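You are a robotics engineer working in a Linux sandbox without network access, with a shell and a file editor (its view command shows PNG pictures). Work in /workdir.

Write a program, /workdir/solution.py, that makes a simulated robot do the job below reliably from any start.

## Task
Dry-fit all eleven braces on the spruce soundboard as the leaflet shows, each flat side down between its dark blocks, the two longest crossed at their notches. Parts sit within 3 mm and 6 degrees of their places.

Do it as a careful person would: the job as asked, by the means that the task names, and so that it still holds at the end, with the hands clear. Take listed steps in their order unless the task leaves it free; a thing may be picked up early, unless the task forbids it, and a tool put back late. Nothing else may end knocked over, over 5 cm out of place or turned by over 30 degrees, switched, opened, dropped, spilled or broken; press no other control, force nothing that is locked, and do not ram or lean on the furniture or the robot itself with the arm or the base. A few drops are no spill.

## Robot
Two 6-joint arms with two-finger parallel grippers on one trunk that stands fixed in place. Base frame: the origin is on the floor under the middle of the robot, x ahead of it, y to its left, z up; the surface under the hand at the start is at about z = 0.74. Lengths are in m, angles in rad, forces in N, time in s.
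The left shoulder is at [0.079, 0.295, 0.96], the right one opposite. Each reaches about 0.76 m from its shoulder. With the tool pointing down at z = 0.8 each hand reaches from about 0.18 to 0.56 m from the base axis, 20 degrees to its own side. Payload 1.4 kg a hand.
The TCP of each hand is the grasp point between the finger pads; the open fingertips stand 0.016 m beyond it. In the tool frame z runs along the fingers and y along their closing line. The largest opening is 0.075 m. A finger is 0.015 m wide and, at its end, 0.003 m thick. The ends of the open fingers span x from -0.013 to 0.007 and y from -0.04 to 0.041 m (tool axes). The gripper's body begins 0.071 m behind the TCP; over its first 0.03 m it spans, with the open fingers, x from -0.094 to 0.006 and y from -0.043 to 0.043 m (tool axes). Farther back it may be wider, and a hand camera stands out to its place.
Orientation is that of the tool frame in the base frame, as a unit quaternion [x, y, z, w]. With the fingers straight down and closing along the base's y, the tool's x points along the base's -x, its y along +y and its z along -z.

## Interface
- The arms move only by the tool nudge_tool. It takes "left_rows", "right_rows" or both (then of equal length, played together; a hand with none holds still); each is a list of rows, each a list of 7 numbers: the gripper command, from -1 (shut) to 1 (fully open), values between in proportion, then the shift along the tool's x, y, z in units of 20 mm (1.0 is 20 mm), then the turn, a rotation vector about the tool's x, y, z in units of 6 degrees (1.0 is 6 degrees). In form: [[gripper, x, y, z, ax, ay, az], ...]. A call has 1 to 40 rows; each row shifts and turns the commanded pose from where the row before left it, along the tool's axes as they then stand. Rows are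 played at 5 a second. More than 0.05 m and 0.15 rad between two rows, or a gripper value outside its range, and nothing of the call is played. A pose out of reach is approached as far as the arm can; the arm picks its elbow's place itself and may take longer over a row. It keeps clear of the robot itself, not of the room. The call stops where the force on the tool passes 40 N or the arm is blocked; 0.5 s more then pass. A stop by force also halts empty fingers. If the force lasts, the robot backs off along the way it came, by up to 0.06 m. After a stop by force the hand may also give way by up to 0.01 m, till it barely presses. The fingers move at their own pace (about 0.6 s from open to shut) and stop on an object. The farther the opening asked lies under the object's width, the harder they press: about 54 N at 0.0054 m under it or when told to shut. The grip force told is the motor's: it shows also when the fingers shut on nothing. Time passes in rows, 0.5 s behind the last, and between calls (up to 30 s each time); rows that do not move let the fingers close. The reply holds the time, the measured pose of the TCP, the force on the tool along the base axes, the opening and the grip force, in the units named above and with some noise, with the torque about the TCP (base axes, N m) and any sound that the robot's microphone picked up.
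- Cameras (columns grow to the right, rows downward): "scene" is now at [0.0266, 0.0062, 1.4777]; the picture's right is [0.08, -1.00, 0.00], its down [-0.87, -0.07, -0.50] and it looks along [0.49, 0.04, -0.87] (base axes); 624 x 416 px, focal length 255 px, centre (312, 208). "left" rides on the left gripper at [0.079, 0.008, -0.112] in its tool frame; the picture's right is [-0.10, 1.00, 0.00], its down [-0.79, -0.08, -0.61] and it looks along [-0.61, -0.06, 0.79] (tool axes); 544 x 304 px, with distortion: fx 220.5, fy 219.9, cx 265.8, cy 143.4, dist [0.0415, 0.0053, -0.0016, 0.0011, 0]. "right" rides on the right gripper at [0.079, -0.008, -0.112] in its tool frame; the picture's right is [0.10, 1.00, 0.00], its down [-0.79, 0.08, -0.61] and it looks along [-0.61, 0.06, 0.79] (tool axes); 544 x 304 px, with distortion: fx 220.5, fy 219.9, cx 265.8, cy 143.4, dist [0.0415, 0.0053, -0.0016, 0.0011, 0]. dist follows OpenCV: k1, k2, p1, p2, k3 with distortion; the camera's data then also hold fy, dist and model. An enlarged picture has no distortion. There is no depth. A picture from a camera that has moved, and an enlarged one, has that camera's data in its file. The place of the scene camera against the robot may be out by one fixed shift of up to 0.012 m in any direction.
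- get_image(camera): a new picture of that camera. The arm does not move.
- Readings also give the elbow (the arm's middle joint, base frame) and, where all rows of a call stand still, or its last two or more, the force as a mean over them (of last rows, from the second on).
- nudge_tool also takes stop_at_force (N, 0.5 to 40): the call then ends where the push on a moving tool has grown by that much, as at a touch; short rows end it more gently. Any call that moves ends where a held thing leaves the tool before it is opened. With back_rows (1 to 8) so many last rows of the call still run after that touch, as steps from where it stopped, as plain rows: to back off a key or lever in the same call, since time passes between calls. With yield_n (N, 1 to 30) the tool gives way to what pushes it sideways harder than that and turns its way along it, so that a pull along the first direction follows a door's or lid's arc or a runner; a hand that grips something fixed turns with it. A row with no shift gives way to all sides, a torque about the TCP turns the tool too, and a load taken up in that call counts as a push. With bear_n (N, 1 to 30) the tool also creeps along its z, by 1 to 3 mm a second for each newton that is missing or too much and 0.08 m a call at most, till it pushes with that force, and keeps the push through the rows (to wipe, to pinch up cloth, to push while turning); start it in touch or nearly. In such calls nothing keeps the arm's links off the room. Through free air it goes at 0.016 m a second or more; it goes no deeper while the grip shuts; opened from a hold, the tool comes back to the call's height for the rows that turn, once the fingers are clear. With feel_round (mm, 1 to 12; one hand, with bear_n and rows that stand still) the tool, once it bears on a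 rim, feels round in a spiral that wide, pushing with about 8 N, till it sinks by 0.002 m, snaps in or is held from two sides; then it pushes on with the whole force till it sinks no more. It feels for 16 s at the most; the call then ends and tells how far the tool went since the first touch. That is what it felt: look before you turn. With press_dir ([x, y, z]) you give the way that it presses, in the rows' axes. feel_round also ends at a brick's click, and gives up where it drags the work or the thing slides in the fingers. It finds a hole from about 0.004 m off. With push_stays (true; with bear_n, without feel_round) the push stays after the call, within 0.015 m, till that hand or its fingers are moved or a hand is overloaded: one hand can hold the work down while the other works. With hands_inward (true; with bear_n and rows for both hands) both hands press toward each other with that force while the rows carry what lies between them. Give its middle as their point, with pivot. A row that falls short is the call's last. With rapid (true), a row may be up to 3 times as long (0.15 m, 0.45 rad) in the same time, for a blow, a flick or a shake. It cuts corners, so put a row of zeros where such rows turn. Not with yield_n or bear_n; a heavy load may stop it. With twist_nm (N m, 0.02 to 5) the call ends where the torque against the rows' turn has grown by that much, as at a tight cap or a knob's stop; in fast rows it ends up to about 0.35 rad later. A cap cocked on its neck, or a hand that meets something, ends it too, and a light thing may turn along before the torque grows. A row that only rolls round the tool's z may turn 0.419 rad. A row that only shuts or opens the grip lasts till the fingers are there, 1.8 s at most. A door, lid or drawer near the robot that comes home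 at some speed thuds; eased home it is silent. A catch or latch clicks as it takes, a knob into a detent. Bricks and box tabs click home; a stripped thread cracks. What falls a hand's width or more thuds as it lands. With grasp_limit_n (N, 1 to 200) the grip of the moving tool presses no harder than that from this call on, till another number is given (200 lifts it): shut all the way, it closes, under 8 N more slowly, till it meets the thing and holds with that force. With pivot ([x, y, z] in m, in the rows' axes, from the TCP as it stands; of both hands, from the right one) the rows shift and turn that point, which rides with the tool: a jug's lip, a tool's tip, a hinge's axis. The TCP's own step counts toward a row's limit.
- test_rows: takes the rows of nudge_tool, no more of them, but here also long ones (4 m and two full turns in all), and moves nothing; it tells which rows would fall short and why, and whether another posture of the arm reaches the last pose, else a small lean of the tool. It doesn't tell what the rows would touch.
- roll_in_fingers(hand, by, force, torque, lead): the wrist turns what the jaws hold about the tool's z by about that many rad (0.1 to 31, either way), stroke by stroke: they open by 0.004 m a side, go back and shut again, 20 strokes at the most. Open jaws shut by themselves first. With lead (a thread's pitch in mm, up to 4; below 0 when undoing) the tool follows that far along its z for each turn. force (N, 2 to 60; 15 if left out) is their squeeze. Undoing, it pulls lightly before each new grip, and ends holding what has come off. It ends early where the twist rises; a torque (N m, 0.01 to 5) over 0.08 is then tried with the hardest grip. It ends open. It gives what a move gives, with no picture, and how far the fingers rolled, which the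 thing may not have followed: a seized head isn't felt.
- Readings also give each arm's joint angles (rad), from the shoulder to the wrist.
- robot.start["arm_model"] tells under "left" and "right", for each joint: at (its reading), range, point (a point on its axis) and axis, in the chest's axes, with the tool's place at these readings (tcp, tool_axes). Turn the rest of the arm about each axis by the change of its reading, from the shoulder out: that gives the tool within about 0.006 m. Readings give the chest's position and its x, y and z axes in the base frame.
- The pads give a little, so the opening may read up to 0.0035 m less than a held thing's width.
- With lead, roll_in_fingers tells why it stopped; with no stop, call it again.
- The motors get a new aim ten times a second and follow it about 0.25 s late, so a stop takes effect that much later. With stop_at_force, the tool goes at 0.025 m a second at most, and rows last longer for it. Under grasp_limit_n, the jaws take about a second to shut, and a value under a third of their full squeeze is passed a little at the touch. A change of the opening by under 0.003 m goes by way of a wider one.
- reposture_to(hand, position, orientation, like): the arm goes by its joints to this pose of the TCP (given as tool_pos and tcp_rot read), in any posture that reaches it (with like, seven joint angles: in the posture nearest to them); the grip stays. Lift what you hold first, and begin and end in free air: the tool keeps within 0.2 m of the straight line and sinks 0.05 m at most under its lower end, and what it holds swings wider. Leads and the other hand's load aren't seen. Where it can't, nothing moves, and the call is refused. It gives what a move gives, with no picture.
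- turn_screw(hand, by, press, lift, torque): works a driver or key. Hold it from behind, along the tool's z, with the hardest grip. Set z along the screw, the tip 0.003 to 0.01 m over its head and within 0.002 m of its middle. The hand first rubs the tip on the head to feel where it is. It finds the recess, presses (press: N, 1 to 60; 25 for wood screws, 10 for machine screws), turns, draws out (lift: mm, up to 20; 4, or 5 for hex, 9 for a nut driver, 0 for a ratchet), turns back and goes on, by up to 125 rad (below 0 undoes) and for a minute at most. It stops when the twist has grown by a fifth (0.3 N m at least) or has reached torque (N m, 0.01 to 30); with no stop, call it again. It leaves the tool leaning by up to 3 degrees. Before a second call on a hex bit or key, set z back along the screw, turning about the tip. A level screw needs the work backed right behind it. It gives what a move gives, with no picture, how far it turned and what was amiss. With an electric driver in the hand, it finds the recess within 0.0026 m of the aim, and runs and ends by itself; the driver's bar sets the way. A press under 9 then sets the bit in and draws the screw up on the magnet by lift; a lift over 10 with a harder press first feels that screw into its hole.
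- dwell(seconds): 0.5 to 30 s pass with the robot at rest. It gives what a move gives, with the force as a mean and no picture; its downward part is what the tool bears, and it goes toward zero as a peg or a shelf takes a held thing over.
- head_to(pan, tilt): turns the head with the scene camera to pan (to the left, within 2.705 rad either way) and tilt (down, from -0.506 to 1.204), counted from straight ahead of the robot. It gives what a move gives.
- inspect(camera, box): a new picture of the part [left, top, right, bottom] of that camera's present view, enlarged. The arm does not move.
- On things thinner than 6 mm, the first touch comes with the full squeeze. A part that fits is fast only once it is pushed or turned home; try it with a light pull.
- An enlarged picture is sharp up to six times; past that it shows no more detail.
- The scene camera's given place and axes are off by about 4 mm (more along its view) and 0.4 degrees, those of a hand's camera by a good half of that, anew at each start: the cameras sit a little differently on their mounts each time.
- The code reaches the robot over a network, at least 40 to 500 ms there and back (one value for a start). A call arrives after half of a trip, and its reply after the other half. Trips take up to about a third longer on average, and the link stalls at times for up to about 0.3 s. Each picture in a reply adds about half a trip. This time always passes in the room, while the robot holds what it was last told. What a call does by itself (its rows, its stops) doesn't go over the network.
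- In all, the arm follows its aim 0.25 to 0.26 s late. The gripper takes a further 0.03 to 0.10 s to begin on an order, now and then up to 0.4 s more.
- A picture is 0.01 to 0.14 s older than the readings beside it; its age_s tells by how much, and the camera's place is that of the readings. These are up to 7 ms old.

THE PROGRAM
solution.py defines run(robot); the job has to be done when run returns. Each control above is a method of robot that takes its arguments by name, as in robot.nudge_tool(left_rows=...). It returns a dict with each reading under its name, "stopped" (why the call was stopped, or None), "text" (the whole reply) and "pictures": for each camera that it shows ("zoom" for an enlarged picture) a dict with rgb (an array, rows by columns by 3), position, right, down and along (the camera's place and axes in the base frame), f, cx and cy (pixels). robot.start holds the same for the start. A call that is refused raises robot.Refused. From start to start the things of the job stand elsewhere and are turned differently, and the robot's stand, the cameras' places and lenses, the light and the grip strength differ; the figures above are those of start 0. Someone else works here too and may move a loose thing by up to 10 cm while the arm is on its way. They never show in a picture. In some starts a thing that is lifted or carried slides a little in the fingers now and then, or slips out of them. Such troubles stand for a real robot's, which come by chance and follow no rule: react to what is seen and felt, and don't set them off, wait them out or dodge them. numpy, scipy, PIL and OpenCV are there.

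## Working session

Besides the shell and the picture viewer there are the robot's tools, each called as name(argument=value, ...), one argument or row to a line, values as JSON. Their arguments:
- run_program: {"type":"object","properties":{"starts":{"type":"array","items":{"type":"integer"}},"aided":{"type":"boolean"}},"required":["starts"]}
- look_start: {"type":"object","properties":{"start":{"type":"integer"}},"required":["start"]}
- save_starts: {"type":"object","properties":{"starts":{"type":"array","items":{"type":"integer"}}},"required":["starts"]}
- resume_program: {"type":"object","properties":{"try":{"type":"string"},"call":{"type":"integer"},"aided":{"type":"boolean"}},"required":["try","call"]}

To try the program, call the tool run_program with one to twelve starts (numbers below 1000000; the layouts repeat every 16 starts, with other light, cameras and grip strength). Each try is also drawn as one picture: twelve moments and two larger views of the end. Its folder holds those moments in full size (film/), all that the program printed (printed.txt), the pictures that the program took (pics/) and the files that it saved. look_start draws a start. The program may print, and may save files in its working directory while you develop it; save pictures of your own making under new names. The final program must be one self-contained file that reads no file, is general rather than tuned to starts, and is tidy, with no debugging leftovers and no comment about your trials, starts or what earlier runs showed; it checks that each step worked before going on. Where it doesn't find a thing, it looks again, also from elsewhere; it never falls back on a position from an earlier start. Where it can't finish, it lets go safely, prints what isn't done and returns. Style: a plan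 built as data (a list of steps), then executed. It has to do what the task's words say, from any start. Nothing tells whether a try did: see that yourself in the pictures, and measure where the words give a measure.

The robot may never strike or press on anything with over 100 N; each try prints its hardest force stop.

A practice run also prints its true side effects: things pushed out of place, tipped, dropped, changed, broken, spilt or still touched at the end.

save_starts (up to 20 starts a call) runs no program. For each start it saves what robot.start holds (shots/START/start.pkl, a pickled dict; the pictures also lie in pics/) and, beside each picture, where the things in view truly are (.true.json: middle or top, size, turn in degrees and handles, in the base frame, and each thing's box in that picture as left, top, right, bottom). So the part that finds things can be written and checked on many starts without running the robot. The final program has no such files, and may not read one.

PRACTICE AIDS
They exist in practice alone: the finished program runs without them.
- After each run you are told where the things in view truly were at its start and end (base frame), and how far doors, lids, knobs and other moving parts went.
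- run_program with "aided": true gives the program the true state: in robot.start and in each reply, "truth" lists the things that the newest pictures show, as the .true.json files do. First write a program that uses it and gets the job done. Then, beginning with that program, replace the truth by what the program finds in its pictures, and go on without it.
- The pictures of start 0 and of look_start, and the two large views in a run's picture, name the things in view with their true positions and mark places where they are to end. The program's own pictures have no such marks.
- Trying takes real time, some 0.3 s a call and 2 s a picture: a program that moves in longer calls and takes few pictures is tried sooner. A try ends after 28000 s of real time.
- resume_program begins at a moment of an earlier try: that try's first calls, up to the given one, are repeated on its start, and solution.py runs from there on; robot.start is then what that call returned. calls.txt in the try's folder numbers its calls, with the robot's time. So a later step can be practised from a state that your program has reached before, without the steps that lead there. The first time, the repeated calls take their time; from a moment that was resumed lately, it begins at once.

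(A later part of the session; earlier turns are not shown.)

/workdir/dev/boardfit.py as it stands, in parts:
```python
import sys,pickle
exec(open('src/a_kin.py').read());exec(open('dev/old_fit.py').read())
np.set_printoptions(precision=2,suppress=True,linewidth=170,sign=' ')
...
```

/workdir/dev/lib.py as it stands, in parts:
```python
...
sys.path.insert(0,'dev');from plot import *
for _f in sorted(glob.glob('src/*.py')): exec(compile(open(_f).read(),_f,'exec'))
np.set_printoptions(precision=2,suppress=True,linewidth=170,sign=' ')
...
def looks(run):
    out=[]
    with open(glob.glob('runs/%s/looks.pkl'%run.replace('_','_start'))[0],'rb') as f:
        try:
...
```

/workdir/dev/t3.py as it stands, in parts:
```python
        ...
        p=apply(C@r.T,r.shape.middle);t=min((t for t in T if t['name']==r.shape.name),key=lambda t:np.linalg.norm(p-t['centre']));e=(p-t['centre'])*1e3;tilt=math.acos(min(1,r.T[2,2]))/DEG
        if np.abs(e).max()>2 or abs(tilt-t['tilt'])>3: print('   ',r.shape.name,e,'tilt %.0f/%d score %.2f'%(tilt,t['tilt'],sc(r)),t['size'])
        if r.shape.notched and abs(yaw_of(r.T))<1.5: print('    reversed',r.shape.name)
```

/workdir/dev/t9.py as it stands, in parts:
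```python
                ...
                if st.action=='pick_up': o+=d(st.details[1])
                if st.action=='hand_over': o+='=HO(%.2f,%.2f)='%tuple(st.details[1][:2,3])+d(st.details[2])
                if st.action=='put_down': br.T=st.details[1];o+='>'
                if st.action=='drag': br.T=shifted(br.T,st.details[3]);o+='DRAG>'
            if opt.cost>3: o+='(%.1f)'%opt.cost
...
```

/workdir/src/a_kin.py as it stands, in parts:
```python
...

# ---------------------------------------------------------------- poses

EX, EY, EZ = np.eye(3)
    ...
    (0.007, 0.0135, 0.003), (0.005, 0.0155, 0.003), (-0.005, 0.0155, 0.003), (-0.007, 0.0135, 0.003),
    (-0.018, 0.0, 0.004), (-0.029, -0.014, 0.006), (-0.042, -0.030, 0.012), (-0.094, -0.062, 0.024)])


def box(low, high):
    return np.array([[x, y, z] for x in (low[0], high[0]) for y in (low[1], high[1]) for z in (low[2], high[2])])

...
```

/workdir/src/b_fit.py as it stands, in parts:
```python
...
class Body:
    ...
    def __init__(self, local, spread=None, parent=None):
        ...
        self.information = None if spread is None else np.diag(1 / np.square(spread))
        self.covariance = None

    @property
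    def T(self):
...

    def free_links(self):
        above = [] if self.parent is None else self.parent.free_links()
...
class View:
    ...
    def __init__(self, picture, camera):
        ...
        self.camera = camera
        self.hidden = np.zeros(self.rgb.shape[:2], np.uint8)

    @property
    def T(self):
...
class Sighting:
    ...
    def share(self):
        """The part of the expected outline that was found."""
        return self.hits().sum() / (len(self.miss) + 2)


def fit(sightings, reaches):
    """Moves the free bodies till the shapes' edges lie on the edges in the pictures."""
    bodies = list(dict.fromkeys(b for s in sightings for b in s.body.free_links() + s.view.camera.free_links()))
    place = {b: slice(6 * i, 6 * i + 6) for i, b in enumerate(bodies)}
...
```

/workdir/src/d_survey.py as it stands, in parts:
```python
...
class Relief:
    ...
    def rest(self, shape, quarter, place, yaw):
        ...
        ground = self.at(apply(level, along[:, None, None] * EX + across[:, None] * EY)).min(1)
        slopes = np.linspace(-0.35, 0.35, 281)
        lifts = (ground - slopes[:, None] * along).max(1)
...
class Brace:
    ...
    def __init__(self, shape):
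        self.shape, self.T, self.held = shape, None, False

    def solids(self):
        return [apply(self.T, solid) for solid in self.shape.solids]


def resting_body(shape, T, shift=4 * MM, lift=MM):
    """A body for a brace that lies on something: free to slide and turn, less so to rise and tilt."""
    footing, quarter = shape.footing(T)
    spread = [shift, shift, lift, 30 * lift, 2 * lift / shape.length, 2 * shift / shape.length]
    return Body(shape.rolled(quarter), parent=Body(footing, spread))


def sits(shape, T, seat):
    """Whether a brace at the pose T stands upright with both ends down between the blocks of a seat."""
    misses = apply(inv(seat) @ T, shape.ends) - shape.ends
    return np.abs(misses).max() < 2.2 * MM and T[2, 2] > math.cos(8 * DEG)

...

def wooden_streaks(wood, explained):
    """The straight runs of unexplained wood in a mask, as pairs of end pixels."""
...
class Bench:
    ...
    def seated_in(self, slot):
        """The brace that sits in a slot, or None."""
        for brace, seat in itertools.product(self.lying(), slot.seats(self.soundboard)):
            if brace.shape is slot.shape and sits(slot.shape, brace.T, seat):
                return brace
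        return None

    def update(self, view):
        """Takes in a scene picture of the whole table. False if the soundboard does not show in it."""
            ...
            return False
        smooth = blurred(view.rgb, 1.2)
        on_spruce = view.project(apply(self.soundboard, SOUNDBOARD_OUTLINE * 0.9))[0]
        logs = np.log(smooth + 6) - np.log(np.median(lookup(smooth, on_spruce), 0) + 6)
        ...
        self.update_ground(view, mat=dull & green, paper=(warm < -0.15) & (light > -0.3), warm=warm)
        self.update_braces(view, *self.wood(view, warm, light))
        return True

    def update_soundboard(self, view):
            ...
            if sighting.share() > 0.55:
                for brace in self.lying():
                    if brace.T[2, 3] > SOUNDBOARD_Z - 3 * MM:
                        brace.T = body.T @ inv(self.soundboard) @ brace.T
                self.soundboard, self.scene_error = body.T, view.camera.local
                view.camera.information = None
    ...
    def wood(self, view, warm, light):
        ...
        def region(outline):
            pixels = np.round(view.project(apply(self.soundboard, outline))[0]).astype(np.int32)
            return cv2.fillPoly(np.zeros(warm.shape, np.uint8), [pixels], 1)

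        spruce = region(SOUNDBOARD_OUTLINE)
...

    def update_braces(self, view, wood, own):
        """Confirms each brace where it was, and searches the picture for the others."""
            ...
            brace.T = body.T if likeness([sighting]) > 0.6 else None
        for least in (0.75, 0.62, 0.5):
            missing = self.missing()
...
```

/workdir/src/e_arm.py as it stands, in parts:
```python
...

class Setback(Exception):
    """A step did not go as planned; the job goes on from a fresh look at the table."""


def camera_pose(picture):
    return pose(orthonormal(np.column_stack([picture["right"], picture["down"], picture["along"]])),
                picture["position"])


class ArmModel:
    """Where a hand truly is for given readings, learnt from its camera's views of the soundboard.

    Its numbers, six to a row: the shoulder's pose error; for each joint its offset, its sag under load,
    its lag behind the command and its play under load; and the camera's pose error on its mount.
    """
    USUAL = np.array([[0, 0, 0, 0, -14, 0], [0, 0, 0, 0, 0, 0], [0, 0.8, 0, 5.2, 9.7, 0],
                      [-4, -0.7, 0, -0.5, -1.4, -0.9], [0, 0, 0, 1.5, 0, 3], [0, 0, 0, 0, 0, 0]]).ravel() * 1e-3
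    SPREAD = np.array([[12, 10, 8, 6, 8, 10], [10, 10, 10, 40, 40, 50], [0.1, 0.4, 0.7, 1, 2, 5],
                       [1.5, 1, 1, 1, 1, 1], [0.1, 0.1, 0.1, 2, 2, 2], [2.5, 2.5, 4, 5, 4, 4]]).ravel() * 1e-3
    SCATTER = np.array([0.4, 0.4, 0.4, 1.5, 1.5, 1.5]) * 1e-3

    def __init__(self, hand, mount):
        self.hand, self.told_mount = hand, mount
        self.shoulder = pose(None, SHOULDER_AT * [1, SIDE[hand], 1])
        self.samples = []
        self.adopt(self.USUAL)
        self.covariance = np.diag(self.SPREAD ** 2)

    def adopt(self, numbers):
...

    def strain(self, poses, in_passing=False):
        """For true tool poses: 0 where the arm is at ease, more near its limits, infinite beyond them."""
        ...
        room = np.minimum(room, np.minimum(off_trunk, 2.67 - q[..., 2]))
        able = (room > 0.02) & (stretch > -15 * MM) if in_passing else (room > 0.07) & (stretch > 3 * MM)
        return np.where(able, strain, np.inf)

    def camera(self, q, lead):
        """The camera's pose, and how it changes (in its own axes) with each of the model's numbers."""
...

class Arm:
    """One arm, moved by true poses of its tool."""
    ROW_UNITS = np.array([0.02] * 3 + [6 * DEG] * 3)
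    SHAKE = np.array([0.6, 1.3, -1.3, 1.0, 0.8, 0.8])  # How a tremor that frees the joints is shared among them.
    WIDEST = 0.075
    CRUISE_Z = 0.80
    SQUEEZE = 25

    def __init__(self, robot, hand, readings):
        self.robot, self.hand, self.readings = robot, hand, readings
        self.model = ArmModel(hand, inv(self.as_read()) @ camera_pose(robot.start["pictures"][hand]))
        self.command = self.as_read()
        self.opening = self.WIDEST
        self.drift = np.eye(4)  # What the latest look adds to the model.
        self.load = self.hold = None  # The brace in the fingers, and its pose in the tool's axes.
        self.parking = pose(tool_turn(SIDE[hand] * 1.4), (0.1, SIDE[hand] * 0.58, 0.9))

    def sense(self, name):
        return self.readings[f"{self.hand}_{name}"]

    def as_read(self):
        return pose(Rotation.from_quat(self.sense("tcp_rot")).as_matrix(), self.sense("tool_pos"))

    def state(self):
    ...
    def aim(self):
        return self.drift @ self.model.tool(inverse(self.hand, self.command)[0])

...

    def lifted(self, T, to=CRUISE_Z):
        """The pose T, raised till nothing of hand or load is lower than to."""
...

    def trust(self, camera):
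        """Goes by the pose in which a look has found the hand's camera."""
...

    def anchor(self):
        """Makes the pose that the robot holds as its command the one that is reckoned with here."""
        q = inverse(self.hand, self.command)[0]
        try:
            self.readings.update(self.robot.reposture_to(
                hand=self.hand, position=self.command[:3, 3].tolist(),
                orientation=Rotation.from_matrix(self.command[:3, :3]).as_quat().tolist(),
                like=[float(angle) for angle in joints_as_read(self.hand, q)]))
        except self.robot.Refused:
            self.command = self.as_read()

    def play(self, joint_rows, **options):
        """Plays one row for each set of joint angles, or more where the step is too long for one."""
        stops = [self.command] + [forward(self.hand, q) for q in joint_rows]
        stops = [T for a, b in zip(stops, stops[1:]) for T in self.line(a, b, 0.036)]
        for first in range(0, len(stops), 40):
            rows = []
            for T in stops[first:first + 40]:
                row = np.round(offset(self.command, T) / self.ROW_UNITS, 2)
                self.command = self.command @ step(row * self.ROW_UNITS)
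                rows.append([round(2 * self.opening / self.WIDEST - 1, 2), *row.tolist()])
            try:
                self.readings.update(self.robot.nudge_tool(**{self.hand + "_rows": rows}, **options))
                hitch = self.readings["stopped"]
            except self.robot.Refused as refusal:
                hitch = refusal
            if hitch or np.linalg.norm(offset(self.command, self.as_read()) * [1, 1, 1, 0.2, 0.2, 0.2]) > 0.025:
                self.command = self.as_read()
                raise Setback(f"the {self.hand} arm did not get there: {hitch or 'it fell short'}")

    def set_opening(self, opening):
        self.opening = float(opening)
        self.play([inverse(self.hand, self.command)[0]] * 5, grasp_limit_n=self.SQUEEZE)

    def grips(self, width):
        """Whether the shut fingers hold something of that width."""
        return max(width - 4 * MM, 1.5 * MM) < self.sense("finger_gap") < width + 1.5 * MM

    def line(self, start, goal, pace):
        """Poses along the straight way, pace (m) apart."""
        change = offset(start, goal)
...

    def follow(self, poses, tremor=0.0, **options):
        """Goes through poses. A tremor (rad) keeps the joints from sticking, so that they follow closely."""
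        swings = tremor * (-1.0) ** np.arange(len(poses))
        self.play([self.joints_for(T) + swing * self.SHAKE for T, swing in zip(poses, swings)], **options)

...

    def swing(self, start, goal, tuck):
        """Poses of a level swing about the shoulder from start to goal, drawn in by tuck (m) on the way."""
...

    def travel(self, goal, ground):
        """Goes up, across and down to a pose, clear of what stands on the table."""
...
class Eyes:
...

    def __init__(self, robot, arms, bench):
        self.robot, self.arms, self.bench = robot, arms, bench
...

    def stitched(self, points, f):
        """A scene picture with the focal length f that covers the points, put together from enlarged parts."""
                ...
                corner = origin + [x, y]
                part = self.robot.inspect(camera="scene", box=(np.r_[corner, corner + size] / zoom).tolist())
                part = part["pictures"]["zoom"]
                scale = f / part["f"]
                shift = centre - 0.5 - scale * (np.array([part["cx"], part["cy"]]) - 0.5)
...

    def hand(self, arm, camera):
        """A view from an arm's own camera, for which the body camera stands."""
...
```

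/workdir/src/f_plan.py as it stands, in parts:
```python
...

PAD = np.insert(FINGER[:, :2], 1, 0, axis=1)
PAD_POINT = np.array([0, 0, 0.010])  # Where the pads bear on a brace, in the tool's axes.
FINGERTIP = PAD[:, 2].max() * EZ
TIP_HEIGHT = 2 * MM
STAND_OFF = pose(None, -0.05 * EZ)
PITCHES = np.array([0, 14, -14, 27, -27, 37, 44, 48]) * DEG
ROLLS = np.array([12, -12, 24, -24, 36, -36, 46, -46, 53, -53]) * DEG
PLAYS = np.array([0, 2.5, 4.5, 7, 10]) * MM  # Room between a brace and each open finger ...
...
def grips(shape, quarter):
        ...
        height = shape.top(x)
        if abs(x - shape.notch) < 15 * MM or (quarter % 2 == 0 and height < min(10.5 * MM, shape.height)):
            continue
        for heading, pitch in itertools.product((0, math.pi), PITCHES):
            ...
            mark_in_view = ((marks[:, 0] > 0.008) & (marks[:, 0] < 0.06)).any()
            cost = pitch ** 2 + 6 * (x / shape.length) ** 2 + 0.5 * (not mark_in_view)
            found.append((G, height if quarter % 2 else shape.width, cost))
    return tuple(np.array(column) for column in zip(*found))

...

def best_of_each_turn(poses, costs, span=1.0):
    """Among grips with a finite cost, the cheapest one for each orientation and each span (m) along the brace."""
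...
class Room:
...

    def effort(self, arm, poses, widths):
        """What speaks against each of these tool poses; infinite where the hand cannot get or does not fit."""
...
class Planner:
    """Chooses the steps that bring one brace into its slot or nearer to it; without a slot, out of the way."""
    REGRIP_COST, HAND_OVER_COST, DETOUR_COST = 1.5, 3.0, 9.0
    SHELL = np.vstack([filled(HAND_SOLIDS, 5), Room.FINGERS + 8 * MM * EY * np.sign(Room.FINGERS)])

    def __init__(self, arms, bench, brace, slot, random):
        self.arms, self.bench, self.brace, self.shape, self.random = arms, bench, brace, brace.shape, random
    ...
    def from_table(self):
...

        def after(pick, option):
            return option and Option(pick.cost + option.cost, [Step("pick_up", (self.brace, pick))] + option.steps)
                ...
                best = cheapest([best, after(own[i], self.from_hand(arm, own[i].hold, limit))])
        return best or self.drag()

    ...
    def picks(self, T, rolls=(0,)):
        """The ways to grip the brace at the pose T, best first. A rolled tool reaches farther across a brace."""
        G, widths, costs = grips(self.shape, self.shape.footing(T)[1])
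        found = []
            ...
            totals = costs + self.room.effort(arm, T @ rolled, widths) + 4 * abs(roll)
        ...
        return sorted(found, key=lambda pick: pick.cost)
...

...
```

View /workdir/dev/a.png

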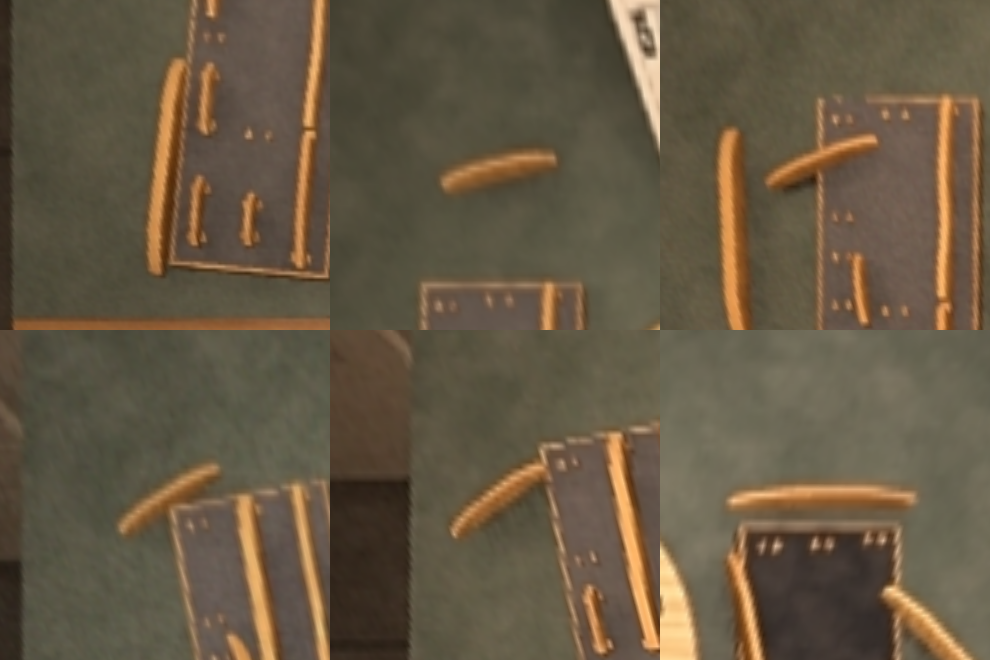

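```bash
cd /workdir && cp -r src /tmp/src_old && python3 - <<'EOF'
import re
def sub(f, a, b, n=1):
    s = open(f).read(); assert a in s, (f, a); open(f, 'w').write(s.replace(a, b) if n == 0 else s.replace(a, b, n))
def span(f, a, b, new):
    s = open(f).read(); i = s.index(a); j = s.index(b, i) if b else len(s); open(f, 'w').write(s[:i] + new + s[j:])
open('dev/ed.py', 'w').write('''def sub(f, a, b, n=1):
    s = open(f).read(); assert a in s, (f, a); open(f, 'w').write(s.replace(a, b) if n == 0 else s.replace(a, b, n))
def span(f, a, b, new):
    s = open(f).read(); i = s.index(a); j = s.index(b, i) if b else len(s); open(f, 'w').write(s[:i] + new + s[j:])
A,B,C,D,E,F,G=['src/%s.py'%n for n in 'a_kin b_fit c_shapes d_survey e_arm f_plan g_work'.split()]
''')
import glob
for f in glob.glob('src/*.py'):
    s = open(f).read(); open(f, 'w').write(re.sub(r'(?<![\w.])step\(', 'motion(', s))
E = 'src/e_arm.py'
span(E, 'class Setback', 'def camera_pose', '''class Setback(Exception):
    """A step did not go as planned; the job goes on from a fresh look at the table."""


class Rethink(Setback):
    """A closer look has overtaken the plan; the job goes on from what that look has shown."""


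class Link:
    """The line to the robot, with its latest readings."""

    def __init__(self, robot):
        self.robot, self.readings, self.first_pictures = robot, dict(robot.start), robot.start["pictures"]

    def call(self, control, **arguments):
        try:
            reply = getattr(self.robot, control)(**arguments)
        except self.robot.Refused as refusal:
            raise Setback(f"{control} was refused: {refusal}") from refusal
        self.readings.update(reply)
        return reply


''')
span(E, 'class Arm:', '    def as_read', '''class Arm:
    """One arm, moved by true poses of its tool."""
    ROW_UNITS = np.array([0.02] * 3 + [6 * DEG] * 3)
    SHAKE = np.array([0.45, 1.3, -1.3, 1.0, 0.8, 0.8])  # How a tremor that frees the joints is shared among them.
    MOST_URGE = np.array([0.008, 0.028, 0.016, 0.016, 0.012, 0.01])
    WIDEST = 0.075
    CRUISE_Z = 0.80
    SQUEEZE = 25

    def __init__(self, link, hand):
        self.link, self.hand, side = link, hand, SIDE[hand]
        self.model = ArmModel(hand, inv(self.as_read()) @ camera_pose(link.first_pictures[hand]))
        self.command = self.as_read()
        self.urge = np.zeros(6)  # What is added to the joints' commands against friction and weight.
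        self.opening = self.WIDEST
        self.drift = np.eye(4)  # What the latest look adds to the model.
        self.load = self.hold = None  # The brace in the fingers, and its pose in the tool's axes.
        self.parking = pose(tool_turn(-0.5 * side, 0.27, -0.15 * side), (0.17, 0.6 * side, 0.95))

    def sense(self, name):
        return self.link.readings[f"{self.hand}_{name}"]

''')
sub(E, 'self.model.tool(inverse(self.hand, self.command)[0])', 'self.model.tool(inverse(self.hand, self.command)[0] - self.urge)')
span(E, '    def lifted', '    def trust', '''    def lifted(self, T):
        """The pose T, raised to where hand and load are clear of the work, even if the load should tilt a little."""
        overhang = np.linalg.norm(apply(self.hold, self.load.shape.ends), axis=1).max() if self.load else 0
        return shifted(T, max(self.CRUISE_Z + 0.2 * overhang - apply(T, self.bulk())[:, 2].min(), 0) * EZ)

''')
span(E, '    def anchor', '    def line', '''    def anchor(self):
        """In free air: makes the pose that the robot holds as its command the one that is reckoned with here."""
        q = inverse(self.hand, self.command)[0]
        self.link.call("reposture_to", hand=self.hand, position=self.command[:3, 3].tolist(),
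                       orientation=Rotation.from_matrix(self.command[:3, :3]).as_quat().tolist(),
                       like=[float(angle) for angle in joints_as_read(self.hand, q)])

    def play(self, joint_rows, **options):
        """Plays one row for each set of joint angles, or more where the step is too long for one."""
        stops = [self.command] + [forward(self.hand, np.clip(q, JOINT_LOW + 0.01, JOINT_HIGH - 0.01)) for q in joint_rows]
        stops = [T for a, b in zip(stops, stops[1:]) for T in self.line(a, b, 0.036)]
        for first in range(0, len(stops), 40):
            rows, reached = [], self.command
            for T in stops[first:first + 40]:
                row = np.round(offset(reached, T) / self.ROW_UNITS, 2)
                reached = reached @ motion(row * self.ROW_UNITS)
                rows.append([round(2 * self.opening / self.WIDEST - 1, 2), *row.tolist()])
            reply = self.link.call("nudge_tool", **{self.hand + "_rows": rows}, **options)
            if reply["stopped"] or "out of reach" in reply["text"]:
                self.command, self.urge = self.as_read(), np.zeros(6)
                raise Setback(reply["stopped"] or f"a pose was out of the {self.hand} arm's reach")
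            self.command = reached

    def set_opening(self, opening):
        self.opening = float(opening)
        self.play([inverse(self.hand, self.command)[0]] * 5, grasp_limit_n=self.SQUEEZE)

    def relax(self):
        """Stops pressing on whatever the tool touches."""
        self.urge = np.zeros(6)
        self.play([self.state()[0]])

    def grips(self, width):
        """Whether the shut fingers hold something of that width."""
        return max(width - 4 * MM, 1.5 * MM) < self.sense("finger_gap") < width + 1.5 * MM

    def has_lost_load(self):
        return self.load is not None and (self.sense("finger_gap") < 1.5 * MM or self.opening > 0)

''')
sub(E, 'self.joints_for(T) + swing * self.SHAKE', 'self.joints_for(T) + self.urge + swing * self.SHAKE')
sub(E, 'def follow(self, poses, tremor=0.0, **options)', 'def follow(self, poses, tremor=0.0)')
sub(E, 'zip(poses, swings)], **options)', 'zip(poses, swings)])')
sub(E, '    def swing(self', '''    def home_in(self, goal, within=0.8 * MM):
        """In free air: works off what the joints' friction has left of the way to a pose."""
        points = np.vstack([FINGERTIP] + ([apply(self.hold, self.load.shape.ends)] if self.load else []))
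        for _ in range(8):
            miss = np.abs((apply(self.T, points) - apply(goal, points)) * [1, 1, 0.65]).max()
            if miss < within:
                return
            lag = self.joints_for(goal) - self.joints_for(self.T)
            self.urge = np.clip(self.urge + 0.8 * lag, -self.MOST_URGE, self.MOST_URGE)
            self.follow([goal] * 4, np.array([0.006, 0.005, 0.003, 0]))
            within *= 1.08
        if miss > 3 * MM:
            raise Setback(f"something holds up the {self.hand} hand")

    def swing(self''')
span(E, '    def travel', '\n# ------', '''    def travel(self, goal, ground, other=None):
        """Goes up, across and down to a pose, clear of what stands on the table and of the other arm, if given."""
        start, end, bulk = self.lifted(self.aim), self.lifted(goal), self.bulk()
        neighbour = other and cKDTree(np.vstack([apply(other.T, other.bulk()), other.limbs_at(other.T)]))

        def is_clear(poses):
            points = apply_each(poses, bulk)
            clear = (self.model.strain(poses, in_passing=True) < np.inf) & (points[..., 2] > ground.at(points) + 0.01).all(1)
            if neighbour:
                clear &= neighbour.query(points, distance_upper_bound=0.02)[0].min(1) > 0.015
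            return clear[1:-1].all()

        for rise, tuck in itertools.product((0, 0.05), (0, 0.02, 0.05, 0.09, 0.14)):
            across = self.swing(shifted(start, rise * EZ), shifted(end, rise * EZ), tuck)
            if is_clear(np.array(across)):
                stops, self.urge = [self.aim] + across + [goal], np.zeros(6)
                paces = [0.01] + [0.02 if self.load else 0.03] * (len(across) - 1) + [0.012]
                self.follow([T for a, b, pace in zip(stops, stops[1:], paces) for T in self.line(a, b, pace)])
                return
        raise Setback(f"no clear way for the {self.hand} arm")

    def rise(self):
        """Goes straight up, slowly at first, till hand and load are clear."""
        top = self.lifted(self.aim)
        if top[2, 3] > self.aim[2, 3] + 0.02:
            self.follow(self.line(self.aim, shifted(self.aim, 0.022 * EZ), 2 * MM), 0.01)
        self.glide(self.lifted(top), 8 * MM)

    def park(self, ground):
        """Goes out of the other arm's way and of the scene camera's view, to where its camera sees the soundboard."""
        if np.linalg.norm(offset(self.T, self.parking)) > 0.1:
            self.travel(self.parking, ground)
            self.anchor()
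            self.drift = np.eye(4)

''')
span(E, '    def __init__(self, robot, arms, bench)', '    def stitched', '''    def __init__(self, link, arms, bench):
        self.link, self.arms, self.bench = link, arms, bench
        self.wide = None

    def turn_head(self, pan, tilt):
        self.link.call("head_to", pan=pan, tilt=tilt)
        self.wide = self.link.call("get_image", camera="scene")["pictures"]["scene"]

    def enlarged(self, camera, corners):
        return self.link.call("inspect", camera=camera, box=np.ravel(corners).tolist())["pictures"]["zoom"]

''')
span(E, '                part = self.robot.inspect', '                scale = f', '''                part = self.enlarged("scene", np.array([corner, corner + size]) / zoom)
''')
span(E, '    def hand(self, arm, camera)', None, '''    def hand(self, arm, points=None):
        """A view from an arm's own camera, once it is at rest: the whole, or enlarged round the points."""
        plain = self.link.first_pictures[arm.hand]
        span = size = np.array(plain["rgb"].shape[1::-1], float)
        low = np.zeros(2)
        if points is not None:
            X = apply(inv(arm.T @ arm.model.mount), points)
            lens = np.array([[plain["f"], 0, plain["cx"]], [0, plain["f"], plain["cy"]], [0, 0, 1]], float)
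            pixels = cv2.projectPoints(X, np.zeros(3), np.zeros(3), lens, np.array(plain["dist"], float))[0][:, 0]
            span = size * np.clip(1.1 * (np.ptp(pixels, axis=0) / size).max(), 1 / 5.5, 1)
            low = np.clip((pixels.min(0) + pixels.max(0) - span) / 2, 0, size - span)
        for _ in range(4):
            before = arm.as_read()
            picture = self.enlarged(arm.hand, [low, low + span])
            if np.linalg.norm(offset(before, arm.as_read()) * [1, 1, 1, 0.1, 0.1, 0.1]) < MM:
                break
        view = View(picture, Body(arm.T @ arm.model.mount, 2 * arm.model.doubt(*arm.state())))
        own = [apply(arm.T, solid) for solid in finger_solids(arm.sense("finger_gap")) + [PALM]]
        view.hidden = view.paint(own, 3 * view.f / plain["f"]) | view.paint(self.arms[OTHER[arm.hand]].solids(), 3)
        return view
''')
sub('src/f_plan.py', '''PAD = np.insert(FINGER[:, :2], 1, 0, axis=1)
PAD_POINT = np.array([0, 0, 0.010])  # Where the pads bear on a brace, in the tool's axes.
FINGERTIP = PAD[:, 2].max() * EZ
''', '')
sub('src/a_kin.py', '''(-0.094, -0.062, 0.024)])
''', '''(-0.094, -0.062, 0.024)])
PAD = np.insert(FINGER[:, :2], 1, 0, axis=1)
PAD_POINT = np.array([0, 0, 0.010])  # Where the pads bear on a brace, in the tool's axes.
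FINGERTIP = PAD[:, 2].max() * EZ
''')
sub(E, '''        self.samples = []
        self.adopt(self.USUAL)
        self.covariance = np.diag(self.SPREAD ** 2)
''', '''        self.forget()

    def forget(self):
        self.samples, self.covariance = [], np.diag(self.SPREAD ** 2)
        self.adopt(self.USUAL)
''')
EOF
python3 -c "
import pickle;d=pickle.load(open('/workdir/shots/0/start.pkl','rb'));print({k:v for k,v in d['pictures']['left'].items() if k!='rgb'}, list(d))"
```

```text
{'position': array([0.2489, 0.2286, 1.0728]), 'right': array([ 0.1011,  0.9948, -0.0136]), 'down': array([ 0.7826, -0.0711,  0.6185]), 'along': array([ 0.6143, -0.0732, -0.7857]), 'f': 220.5, 'cx': 265.8, 'cy': 143.4, 'fy': 219.9, 'dist': array([ 0.0415,  0.0053, -0.0016,  0.0011,  0.    ]), 'model': 'radial', 'age_s': 0.034} ['stopped', 'text', 'time', 'left_tool_pos', 'left_tcp_rot', 'left_ft_force', 'left_ft_torque', 'left_finger_gap', 'left_grasp_force', 'left_joint angles', 'left_elbow', 'right_tool_pos', 'right_tcp_rot', 'right_ft_force', 'right_ft_torque', 'right_finger_gap', 'right_grasp_force', 'right_joint angles', 'right_elbow', 'chest position', 'chest axes', 'head pan, tilt', 'pictures', 'arm_model']
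```

```bash
cd /workdir && python3 - <<'EOF'
exec(open('dev/ed.py').read())
# ---- arm model margins
sub(E, '''    SCATTER = np.array([0.4, 0.4, 0.4, 1.5, 1.5, 1.5]) * 1e-3
''', '''    SCATTER = np.array([0.4, 0.4, 0.4, 1.5, 1.5, 1.5]) * 1e-3
    PLANNING, WORKING, PASSING = (0.07, 4 * MM), (0.025, MM), (0.02, -15 * MM)  # Least joint room and stretch left.
''')
sub(E, 'def strain(self, poses, in_passing=False):', 'def strain(self, poses, margins=PLANNING):')
span(E, '        able = (room > 0.02)', '    def camera(self', '''        return np.where((room > margins[0]) & (stretch > margins[1]), strain, np.inf)

''')
sub(E, '''            clear = (self.model.strain(poses, in_passing=True) < np.inf) & (points[..., 2] > ground.at(points) + 0.01).all(1)
''', '''            clear = self.model.strain(poses, ArmModel.PASSING) < np.inf
            clear &= (points[..., 2] > ground.at(points) + 0.01).all(1)
''')
# ---- bench
sub(D, 'np.linspace(-0.35, 0.35, 281)', 'np.linspace(-0.6, 0.6, 481)')
sub(D, '''        self.shape, self.T, self.held = shape, None, False

    def solids(self):
        return [apply(self.T, solid) for solid in self.shape.solids]
''', '''        self.shape, self.T, self.held = shape, None, False
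        self.last_place = None

    def solids(self):
        return [apply(self.T, solid) for solid in self.shape.solids]

    def nearest_to(self, shape, T):
        """Where it comes nearest to a shape at the pose T, seen from above: the gap, and how much higher it is there."""
        apart = (apply(self.T, self.shape.middles)[:, None] - apply(T, shape.middles)).reshape(-1, 3)
        gaps = np.linalg.norm(apart[:, :2], axis=1) - (self.shape.width + shape.width) / 2
        return gaps.min(), apart[gaps.argmin(), 2]

    def lies_on(self, other):
        gap, higher = self.nearest_to(other.shape, other.T)
        lapped = self.shape is SHORT_CROSS and other.shape is LONG_CROSS
        return gap < 0 and higher > (-3 * MM if lapped else 3 * MM)
''')
sub(D, '''    def update(self, view):''', '''    def loose(self):
        seated = [self.seated_in(slot) for slot in LEAFLET_ORDER]
        return [brace for brace in self.lying() if brace not in seated]

    def first_to_clear(self, brace, slot):
        """The brace that has to be put aside before this one can go into its slot, or None."""
        seat = slot.seats(self.soundboard)[0]
        crowd = [other for other in self.lying(brace) if other.lies_on(brace)]
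        crowd += [other for other in self.loose() if other is not brace and other.nearest_to(slot.shape, seat)[0] < 8 * MM]
        if not crowd:
            return None
        return next((other for other in self.lying(crowd[0]) if other.lies_on(crowd[0])), crowd[0])

    def spruce_colours(self, view):
        pixels, depths = view.project(apply(self.soundboard, SOUNDBOARD_OUTLINE * 0.9))
        shows = (depths > 0) & view.inside(pixels) & (lookup(view.hidden, pixels) == 0)
        return list(lookup(blurred(view.rgb, 1.2), pixels[shows]))

    def update(self, view):''')
span(D, '        smooth = blurred(view.rgb, 1.2)\n', '        dull = ', '''        light, warm, green = tones(view, self.spruce_colours(view))
''')
sub(D, '''        self.update_braces(view, *self.wood(view, warm, light))
''', '''        self.confirm_braces(view)
        self.find_braces(view, self.spruce_colours(view))
''')
sub(D, '''def wooden_streaks(''', '''def tones(view, spruce):
    """How light and how warm each pixel is against samples of the spruce's colour, and whether it is greenish."""
    red, green, blue = np.moveaxis(np.log(blurred(view.rgb, 1.2) + 6) - np.log(np.median(spruce, 0) + 6), -1, 0)
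    return red, red - blue, blurred(green - (red + blue) / 2, 1.5) > -0.065


def wooden_streaks(''')
sub(D, '''            pixels = np.round(view.project(apply(self.soundboard, outline))[0]).astype(np.int32)
            return cv2.fillPoly(np.zeros(warm.shape, np.uint8), [pixels], 1)
''', '''            pixels = np.clip(view.project(apply(self.soundboard, outline))[0], -2e4, 2e4)
            return cv2.fillPoly(np.zeros(warm.shape, np.uint8), [np.round(pixels).astype(np.int32)], 1)
''')
span(D, '    def update_braces', '        for least in (0.75', '''    def confirm_braces(self, view):
        """Forgets the pose of each brace that is no longer where it was."""
        for brace in self.lying():
            body = resting_body(brace.shape, brace.T, lift=0.01 * MM)
            sighting = Sighting(view, brace.shape, body, self.relief(brace))
            fit([sighting], [4, 2, 2])
            brace.last_place = brace.T[:3, 3]
            brace.T = body.T if likeness([sighting]) > 0.6 else None

    def find_braces(self, view, spruce):
        """Searches a picture for the missing braces."""
        light, warm, _ = tones(view, spruce)
        wood, own = self.wood(view, warm, light)
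''')
sub(D, '''                for brace in self.lying():
                    if brace.T[2, 3] > SOUNDBOARD_Z - 3 * MM:
                        brace.T = body.T @ inv(self.soundboard) @ brace.T
''', '''                for brace in set(self.lying()) - set(self.loose()):
                    brace.T = body.T @ inv(self.soundboard) @ brace.T
''')
sub(D, '''        for brace, seat in itertools.product(self.lying(), slot.seats(self.soundboard)):
            if brace.shape is slot.shape and sits(slot.shape, brace.T, seat):
''', '''        for brace in self.lying():
            if brace.shape is slot.shape and any(sits(slot.shape, brace.T, seat) for seat in slot.seats(self.soundboard)):
''')
# ---- planner
sub(F, 'ROLLS = np.array([12, -12, 24, -24, 36, -36, 46, -46, 53, -53]) * DEG', 'ROLLS = np.outer([8, 16, 24, 32, 40], [1, -1]).ravel() * DEG')
sub(F, '''            cost = pitch ** 2 + 6 * (x / shape.length) ** 2 + 0.5 * (not mark_in_view)
''', '''            off_notch = max(abs(x - shape.notch) - 45 * MM, 0) if shape is SHORT_CROSS else 0
            cost = pitch ** 2 + 10 * (x / shape.length) ** 2 + 4 * abs(x) + 25 * off_notch + 0.15 * (not mark_in_view)
''')
sub(F, '''(quarter % 2 == 0 and height < min(10.5 * MM, shape.height)):
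''', '''height < (0.75 * shape.height if quarter % 2 else min(10.5 * MM, shape.height)):
''')
sub(F, '''            found.append((G, height if quarter % 2 else shape.width, cost))
''', '''            on_taper = quarter % 2 and height < shape.height
            found.append((G, height if quarter % 2 else shape.width, cost + on_taper))
''')
sub(F, '''def best_of_each_turn''', '''def nudges(shape, quarter):
    """Ways to shift a lying brace with shut fingers, in its footing's frame: the point touched, and the change."""
    reach, (width, height) = shape.length / 2, shape.across(quarter)
    for end, side in itertools.product((-1, 1), (-1, 1)):
        pivot = pose(None, -0.45 * end * reach * EX)
        swing = pivot @ pose(rot(-end * side * 40 * DEG * EZ)) @ inv(pivot)
        yield np.array([end * (reach - 7 * MM), side * width / 2, 0]), swing
    for sign, far in itertools.product((-1, 1), (0.025, 0.06)):
        yield sign * reach * EX, pose(None, -sign * far * EX)
        yield sign * width / 2 * EY, pose(None, -sign * far * EY)
        yield height * EZ, pose(None, sign * far * EY)


def best_of_each_turn''')
sub(F, '''    def effort(self, arm, poses, widths):''', '''    def admits(self, arm, T, gap):
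        """Whether a tool pose will do, if only just."""
        return arm.model.strain(inv(arm.drift) @ T, ArmModel.WORKING) < np.inf and self.fits(shifted(T, MM * EZ)[None], gap)

    def effort(self, arm, poses, widths):''')
sub(F, 'REGRIP_COST, HAND_OVER_COST, DETOUR_COST = 1.5, 3.0, 9.0', 'REGRIP_COST, HAND_OVER_COST, NUDGE_COST, DETOUR_COST = 1.2, 3.0, 4.0, 9.0')
span(F, '    def __init__(self, arms, bench, brace, slot, random):', '        def after(pick', '''    def __init__(self, arms, bench, brace, slot, random, whim=0.0):
        self.arms, self.bench, self.brace, self.shape, self.random = arms, bench, brace, brace.shape, random
        self.whim = whim  # How much chance has a say, so that a choice that has failed is not made again and again.
        self.room = Room(bench.relief(without=brace))
        self.seats = [] if slot is None else slot.seats(bench.soundboard)

    def from_table(self):
        """The best way on from where the brace lies, or None."""
        picks = self.picks(self.brace.T) or self.picks(self.brace.T, ROLLS)
        if not picks or picks[0].cost > self.NUDGE_COST:
            nudge = self.nudge()
            if not picks or nudge and nudge.cost < picks[0].cost:
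                return nudge

''')
sub(F, 'return best or self.drag()', 'return best or self.nudge()')
span(F, '        G, widths, costs = grips(self.shape, self.shape.footing(T)[1])', '            found += [Pick', '''        quarter = self.shape.footing(T)[1]
        (G, widths, costs), lying = grips(self.shape, quarter), self.shape.rolled(quarter)
        found = []
        for arm, roll in itertools.product(self.arms.values(), rolls):
            lift = abs(math.sin(roll)) * (self.shape.across(quarter)[0] / 2 + 3.5 * MM)
            rolled = inv(lying) @ pose(rot(roll * EX), lift * EZ) @ lying @ G
            totals = costs + self.room.effort(arm, T @ rolled, widths) + 16 * roll ** 2
            totals += self.whim * self.random.random(len(G))
''')
span(F, '    def drag(self):', None, '''    def nudge(self):
        """Where no good grip fits, the shut fingers shift the brace along the table toward where one does."""
        footing, quarter = self.shape.footing(self.brace.T)
        crowded, options = Room(self.bench.relief()), []
        angles = self.random.uniform((-math.pi, -0.4, -1.0), (math.pi, 0.8, 1.0), (3000, 3))
        turns = np.array([pose(R, -R @ FINGERTIP) for R in itertools.starmap(tool_turn, angles)])
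        turns[:, 2, 3] -= apply_each(turns, Room.FINGERS)[..., 2].min(1)
        for touch, change in nudges(self.shape, quarter):
            onward = self.prospect([footing @ between(np.eye(4), change, part) @ self.shape.rolled(quarter)
                                    for part in np.linspace(0.15, 1, 7)])
            if onward == np.inf:
                continue
            on_top = touch[2] > 0
            first, last = apply(footing, touch), apply(footing @ change, touch)
            run_up = unit(last - first) * (0 if on_top else 18 * MM)
            for arm in self.arms.values():
                way = [pose(None, at + MM * EZ) @ turns for at in np.linspace(first - run_up, last, 5)]
                totals = np.square(angles[:, 1:]).sum(1) + arm.model.strain(way[0]) + arm.model.strain(way[-1])
                able = np.argsort(totals)[:min(200, np.isfinite(totals).sum())]
                for room, poses in [(crowded, pose(None, 0.2 * run_up) @ way[0])] + [(self.room, poses) for poses in way]:
                    able = able[room.fits(poses[able], 0)]
                if len(able):
                    start, end = (shifted(way[i][able[0]], -5 * MM * on_top * EZ) for i in (0, -1))
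                    cost = self.NUDGE_COST + 0.5 * totals[able[0]] + onward + on_top + self.whim * self.random.random()
                    options.append(Option(cost, [Step("nudge", (self.brace, arm, start, end))]))
        return cheapest(options)

    def prospect(self, way):
        """What speaks against sliding the brace along these poses, and against going on from the last."""
        swept, place = apply_each(np.array(way), self.shape.edges[::5, 0]), way[-1][:3, 3]
        if (self.room.relief.at(swept) > swept[..., 2] + 3 * MM).any() or not lookup(self.bench.clear, Relief.GRID.pixels(place)):
            return np.inf
        sideways = abs(offset(self.brace.T, way[-1])[1])
        picks = self.picks(way[-1]) or self.picks(way[-1], ROLLS)
        remote = np.linalg.norm(np.abs(place[:2]) - (0.33, 0.2))
        return 30 * sideways + (picks[0].cost if picks else self.DETOUR_COST + 100 * remote)
''')
sub(F, '''                step = Step("hand_over", (giver, T, Pick(0, taker, G[i], inv(G[i]), widths[i])))
                options.append(Option(self.HAND_OVER_COST + costs[i] + cost + then.cost, [step] + then.steps))
''', '''                step = Step("hand_over", (giver, T, Pick(0, taker, G[i], inv(G[i]), widths[i])))
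                options.append(Option(self.HAND_OVER_COST + costs[i] + cost + then.cost, [step] + then.steps))
''')
# ---- work
sub(G, '''def side_view(arm, bench, brace, random):
    """A tool pose, near the present one, from which the hand's camera sees a brace's flank; None if there is none."""
    points, bulk, here = apply(brace.T, brace.shape.middles[::3]), arm.bulk(), arm.aim
''', '''def side_view(arm, bench, brace, here, random):
    """A tool pose, near the pose here, from which the hand's camera sees a brace's flank."""
    points, bulk = apply(brace.T, brace.shape.middles[::3]), arm.bulk()
''')
sub(G, 'if costs.min() < np.inf else None', 'if costs.min() < np.inf else here')
span(G, 'class Workshop:', None, '''def lookout(arms, bench, place, random):
    """An arm, and a tool pose from which its camera looks down on a place; None if there is none."""
    angles = random.uniform((-math.pi, -0.5, -0.3), (math.pi, 0.5, 0.3), (400, 3))
    poses, found = np.array([pose(R) for R in itertools.starmap(tool_turn, angles)]), []
    for arm in arms:
        cameras, placed = poses @ arm.model.mount, poses.copy()
        placed[:, :3, 3] = place - apply_each(cameras, np.array([[0, -0.11, 0.27]]))[:, 0]
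        around = apply_each(placed, arm.bulk())
        clear = (around[..., 2] > np.maximum(bench.ground.widened(0.02).at(around) + 0.02, arm.CRUISE_Z)).all(1)
        found += [(arm, T) for T in placed[clear & (arm.model.strain(placed) < 0.5)]]
    return found[random.integers(len(found))] if found else None


class Inspector:
    """Finds out from pictures where the hands are, and how a brace lies or is held."""
    SLIDES = np.array([0, 6, -6, 13, -13, 21, -21, 31, -31]) * DEG

    def __init__(self, eyes, arms, bench):
        self.eyes, self.arms, self.bench = eyes, arms, bench

    def align(self, view, reaches):
        """Lays a view on the blocks that it shows. False if they are not where they were."""
        loads = view.paint([solid for arm in self.arms.values() for solid in arm.load_solids()], 5)
        blocks = self.bench.blocks_in(view, hidden=view.hidden | loads)
        fit([blocks], reaches)
        if blocks.share() < 0.5:
            view.camera.undo_fit()
        return blocks.share() >= 0.5 or len(blocks.miss) < 40

    def view_from(self, arm):
        """A view from a hand. The blocks in it, if any, tell where the hand is."""
        view = self.eyes.hand(arm)
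        view.aligned = self.align(view, [6, 3, 2, 2])
        return view

    def view_from_head(self, shape, T):
        """A close view from the scene camera, trusted the less the farther it is from the blocks."""
        view = self.eyes.scene(apply(T, shape.corners), 1500.0)
        astray = MM + 0.003 * np.linalg.norm(T[:3, 3] - self.bench.soundboard[:3, 3])
        view.camera = Body(view.T, on_table(astray, 0.001))
        view.aligned = self.align(view, [5, 3, 2])
        return view

    def view_across(self, watcher, shape, T):
        """A close view from the side, by the camera of the hand that waits."""
        blocks = apply(self.bench.soundboard, BLOCKS.middles)
        nearest = blocks[np.argsort(np.linalg.norm(blocks - T[:3, 3], axis=1))[:24]]
        view = self.eyes.hand(watcher, np.vstack([apply(T, shape.corners), nearest]))
        view.aligned = self.align(view, [12, 8, 5, 3, 2])
        if view.aligned:
            watcher.trust(view.camera)
        return view

    def locate(self, arm, brace, views):
        """Finds how exactly a brace lies, from a view from the head and from views from the hand, the last one new."""
        shape, relief = brace.shape, self.bench.relief(brace)
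        footing, lies = shape.footing(brace.T)
        ray, trials = views[0].T[:3, 3] - footing[:3, 3], []
        seats = [seat for slot in LEAFLET_ORDER if slot.shape is shape for seat in slot.seats(self.bench.soundboard)]
        for rise, quarter in itertools.product((0, 8 * MM), (lies + np.arange(4)) % 4):
            body = resting_body(shape, shifted(footing, ray * rise / ray[2]) @ shape.rolled(quarter), 5 * MM, 3 * MM)
            sightings = [Sighting(view.taken_by(view.camera.as_fitted()), shape, body, relief) for view in views]
            fit(sightings, [8, 5, 3, 2, 2])
            credit = 0.02 * (quarter == 0) + 0.06 * any(sits(shape, body.T, seat) for seat in seats)
            trials.append((likeness(sightings) + credit, sightings))
        sightings = max(trials, key=lambda trial: trial[0])[1]
        fit(sightings, [2])
        if likeness(sightings[1:]) < 0.45 or sightings[-1].belied():
            brace.T, brace.last_place = None, footing[:3, 3]
            raise Setback(f"the {shape.name} does not lie where it was")
        arm.trust(sightings[-1].view.camera)
        brace.T = sightings[0].body.T

    def look_in_hand(self, arm):
        """Finds how the brace sits in the fingers, and where the hand is. False if the pictures do not tell."""
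        shape, T = arm.load.shape, arm.T @ arm.hold
        views = [self.view_from(arm), self.view_from_head(shape, T), self.view_across(self.arms[OTHER[arm.hand]], shape, T)]
        if arm.has_lost_load():
            raise Setback(f"the {shape.name} slipped out of the fingers")
        if sum(not view.aligned for view in views) > 1:
            raise Setback("the soundboard is not where it was")
        pads = pose((arm.hold @ inv(shape.rolled(gripped_quarter(arm.hold))))[:3, :3], PAD_POINT)

        def trial(slide, spread, reaches):
            copies = [view.taken_by(view.camera.as_fitted()) for view in views if view.aligned or view is views[0]]
            grip = Body(inv(arm.model.mount) @ pads @ pose(rot(slide * EY)), spread, copies[0].camera)
            body = Body(inv(pads) @ arm.hold, parent=grip)
            sightings = [Sighting(view, shape, body, self.bench.relief()) for view in copies]
            fit(sightings, reaches)
            return sightings

        best = trial(0, [3 * MM, 1.5 * MM, 1.5 * MM, 0.02, 0.02, 0.006], [7, 4, 3, 2, 2])
        if likeness(best[1:] or best) < 0.65:
            slid = [trial(slide, [8 * MM, 1.5 * MM, 4 * MM, 0.02, 0.08, 0.006], [14, 9, 6, 4, 3, 2]) for slide in self.SLIDES]
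            best = max([best] + slid, key=lambda sightings: likeness(sightings) + 0.04 * (sightings is best))
        fit(best, [2])
        if any(sighting.belied() for sighting in best):
            return False
        arm.trust(best[0].view.camera)
        arm.hold = inv(arm.T) @ best[0].body.T
        return True


class Workshop:
    """The robot at the bench. The actions that steps name are its methods."""
    TRIES = 12
    # The ways down into a seat, as offsets in mm across the brace and up. The short cross brace first
    # straddles the long one beside its notch, which guides it lengthwise, and then slides along it till it drops in.
    STRAIGHT_DOWN = np.array([(0, 8.5), (0, 1), (0, -3)]) * MM
    OVER_THE_NOTCH = np.array([(3.5, 20), (3.5, 12), (3.5, 4), (0.5, 4), (-2, 4), (0, 4), (0, 0), (0, -3)]) * MM

    def __init__(self, robot):
        link = Link(robot)
        self.arms = {hand: Arm(link, hand) for hand in HANDS}
        self.bench = Bench()
        self.eyes = Eyes(link, self.arms, self.bench)
        self.inspector = Inspector(self.eyes, self.arms, self.bench)
        self.random = np.random.default_rng(0)
        self.spruce = {hand: [] for hand in HANDS}  # Its colour in each hand's camera.
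        self.setbacks = 0

    # ------------------------------------------------------------ executing a plan

    def perform(self, steps):
        for step in steps:
            getattr(self, step.action)(*step.details)

    def accomplish(self, step):
        """Performs a step till it has worked. False if it never does."""
        setback = None
        for self.setbacks in range(self.TRIES):
            try:
                if setback:
                    self.recover(setback)
                self.perform([step])
                return True
            except Setback as error:
                setback = error
                print(f"setback: {setback}")
        return False

    def recover(self, setback):
        """Gets the hands clear and empty, and the knowledge of the table up to date."""
        for arm in self.arms.values():
            if arm.has_lost_load():
                arm.load.held, arm.load.last_place, arm.load = False, (arm.T @ arm.hold)[:3, 3], None
            arm.rise()
            arm.anchor()
        if not isinstance(setback, Rethink):
            self.survey()
        for arm in self.arms.values():
            if arm.load is not None:
                self.perform(self.steps_to_unload(arm))
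                self.survey()

    def travel(self, arm, goal):
        """Takes one arm to a pose, after the other has made way."""
        self.arms[OTHER[arm.hand]].park(self.bench.ground)
        arm.travel(goal, self.bench.ground)

    # ------------------------------------------------------------ looking

    def get_ready(self):
        self.eyes.turn_head(0.0, 1.0)
        for arm in self.arms.values():
            arm.anchor()
        self.survey()

    def survey(self):
        """Takes the arms aside and finds the soundboard and the braces anew."""
        self.stand_clear()
        if self.eyes.wide is None or not self.bench.update(self.eyes.scene()):
            self.eyes.turn_head(*self.random.uniform((-0.15, 0.9), (0.15, 1.1)))
            raise Setback("the soundboard is not to be seen")

    def stand_clear(self):
        for arm in sorted(self.arms.values(), key=lambda arm: arm.load is not None):
            arm.park(self.bench.ground)

    def calibrate(self, arm):
        """Learns an arm's errors from its camera's views of the blocks."""
        soundboard = self.bench.soundboard
        arm.model.forget()
        for T in viewpoints(arm, self.bench, self.random, 12):
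            self.travel(arm, shifted(T, 0.02 * (len(arm.model.samples) < 3) * EZ))
            view = self.eyes.hand(arm)
            view.camera = Body(view.T, [0.03] * 3 + [0.15] * 3)
            blocks = self.bench.blocks_in(view)
            hunt([blocks], view.camera, 1.3 * arm.model.doubt(*arm.state()) + MM)
            fit([blocks], [5, 3, 2, 2])
            if blocks.share() > 0.7:
                arm.model.learn(*arm.state(), view.T, view.camera.covariance)
                self.spruce[arm.hand] += self.bench.spruce_colours(view)
        self.survey()
        if np.linalg.norm(offset(soundboard, self.bench.soundboard) * [1, 1, 1, 0, 0, 0.2]) > MM:
            raise Rethink("the soundboard was moved while it served as the measure")
        if len(arm.model.samples) < 8:
            raise Rethink(f"the {arm.hand} camera did not find the soundboard often enough")

    def search(self, brace):
        """Looks for a missing brace with the hands' cameras: round where it last was, then all over the table."""
        places = [(x, y, TRAY_Z) for y in np.linspace(-0.56, 0.56, 6) for x in (0.3, 0.5, 0.7)]
        if brace.last_place is not None:
            near = brace.last_place[:2] + self.random.normal(size=(6, 2)) * np.linspace(0, 0.08, 6)[:, None]
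            places = [(x, y, TRAY_Z) for x, y in near] + places
        for arm in self.arms.values():
            arm.opening = arm.WIDEST
        for arm, T in filter(None, (lookout(self.arms.values(), self.bench, place, self.random) for place in places)):
            self.travel(arm, T)
            self.bench.find_braces(self.inspector.view_from(arm), self.spruce[arm.hand])
            if brace.T is not None:
                return
        raise Setback(f"the {brace.shape.name} is nowhere to be seen")

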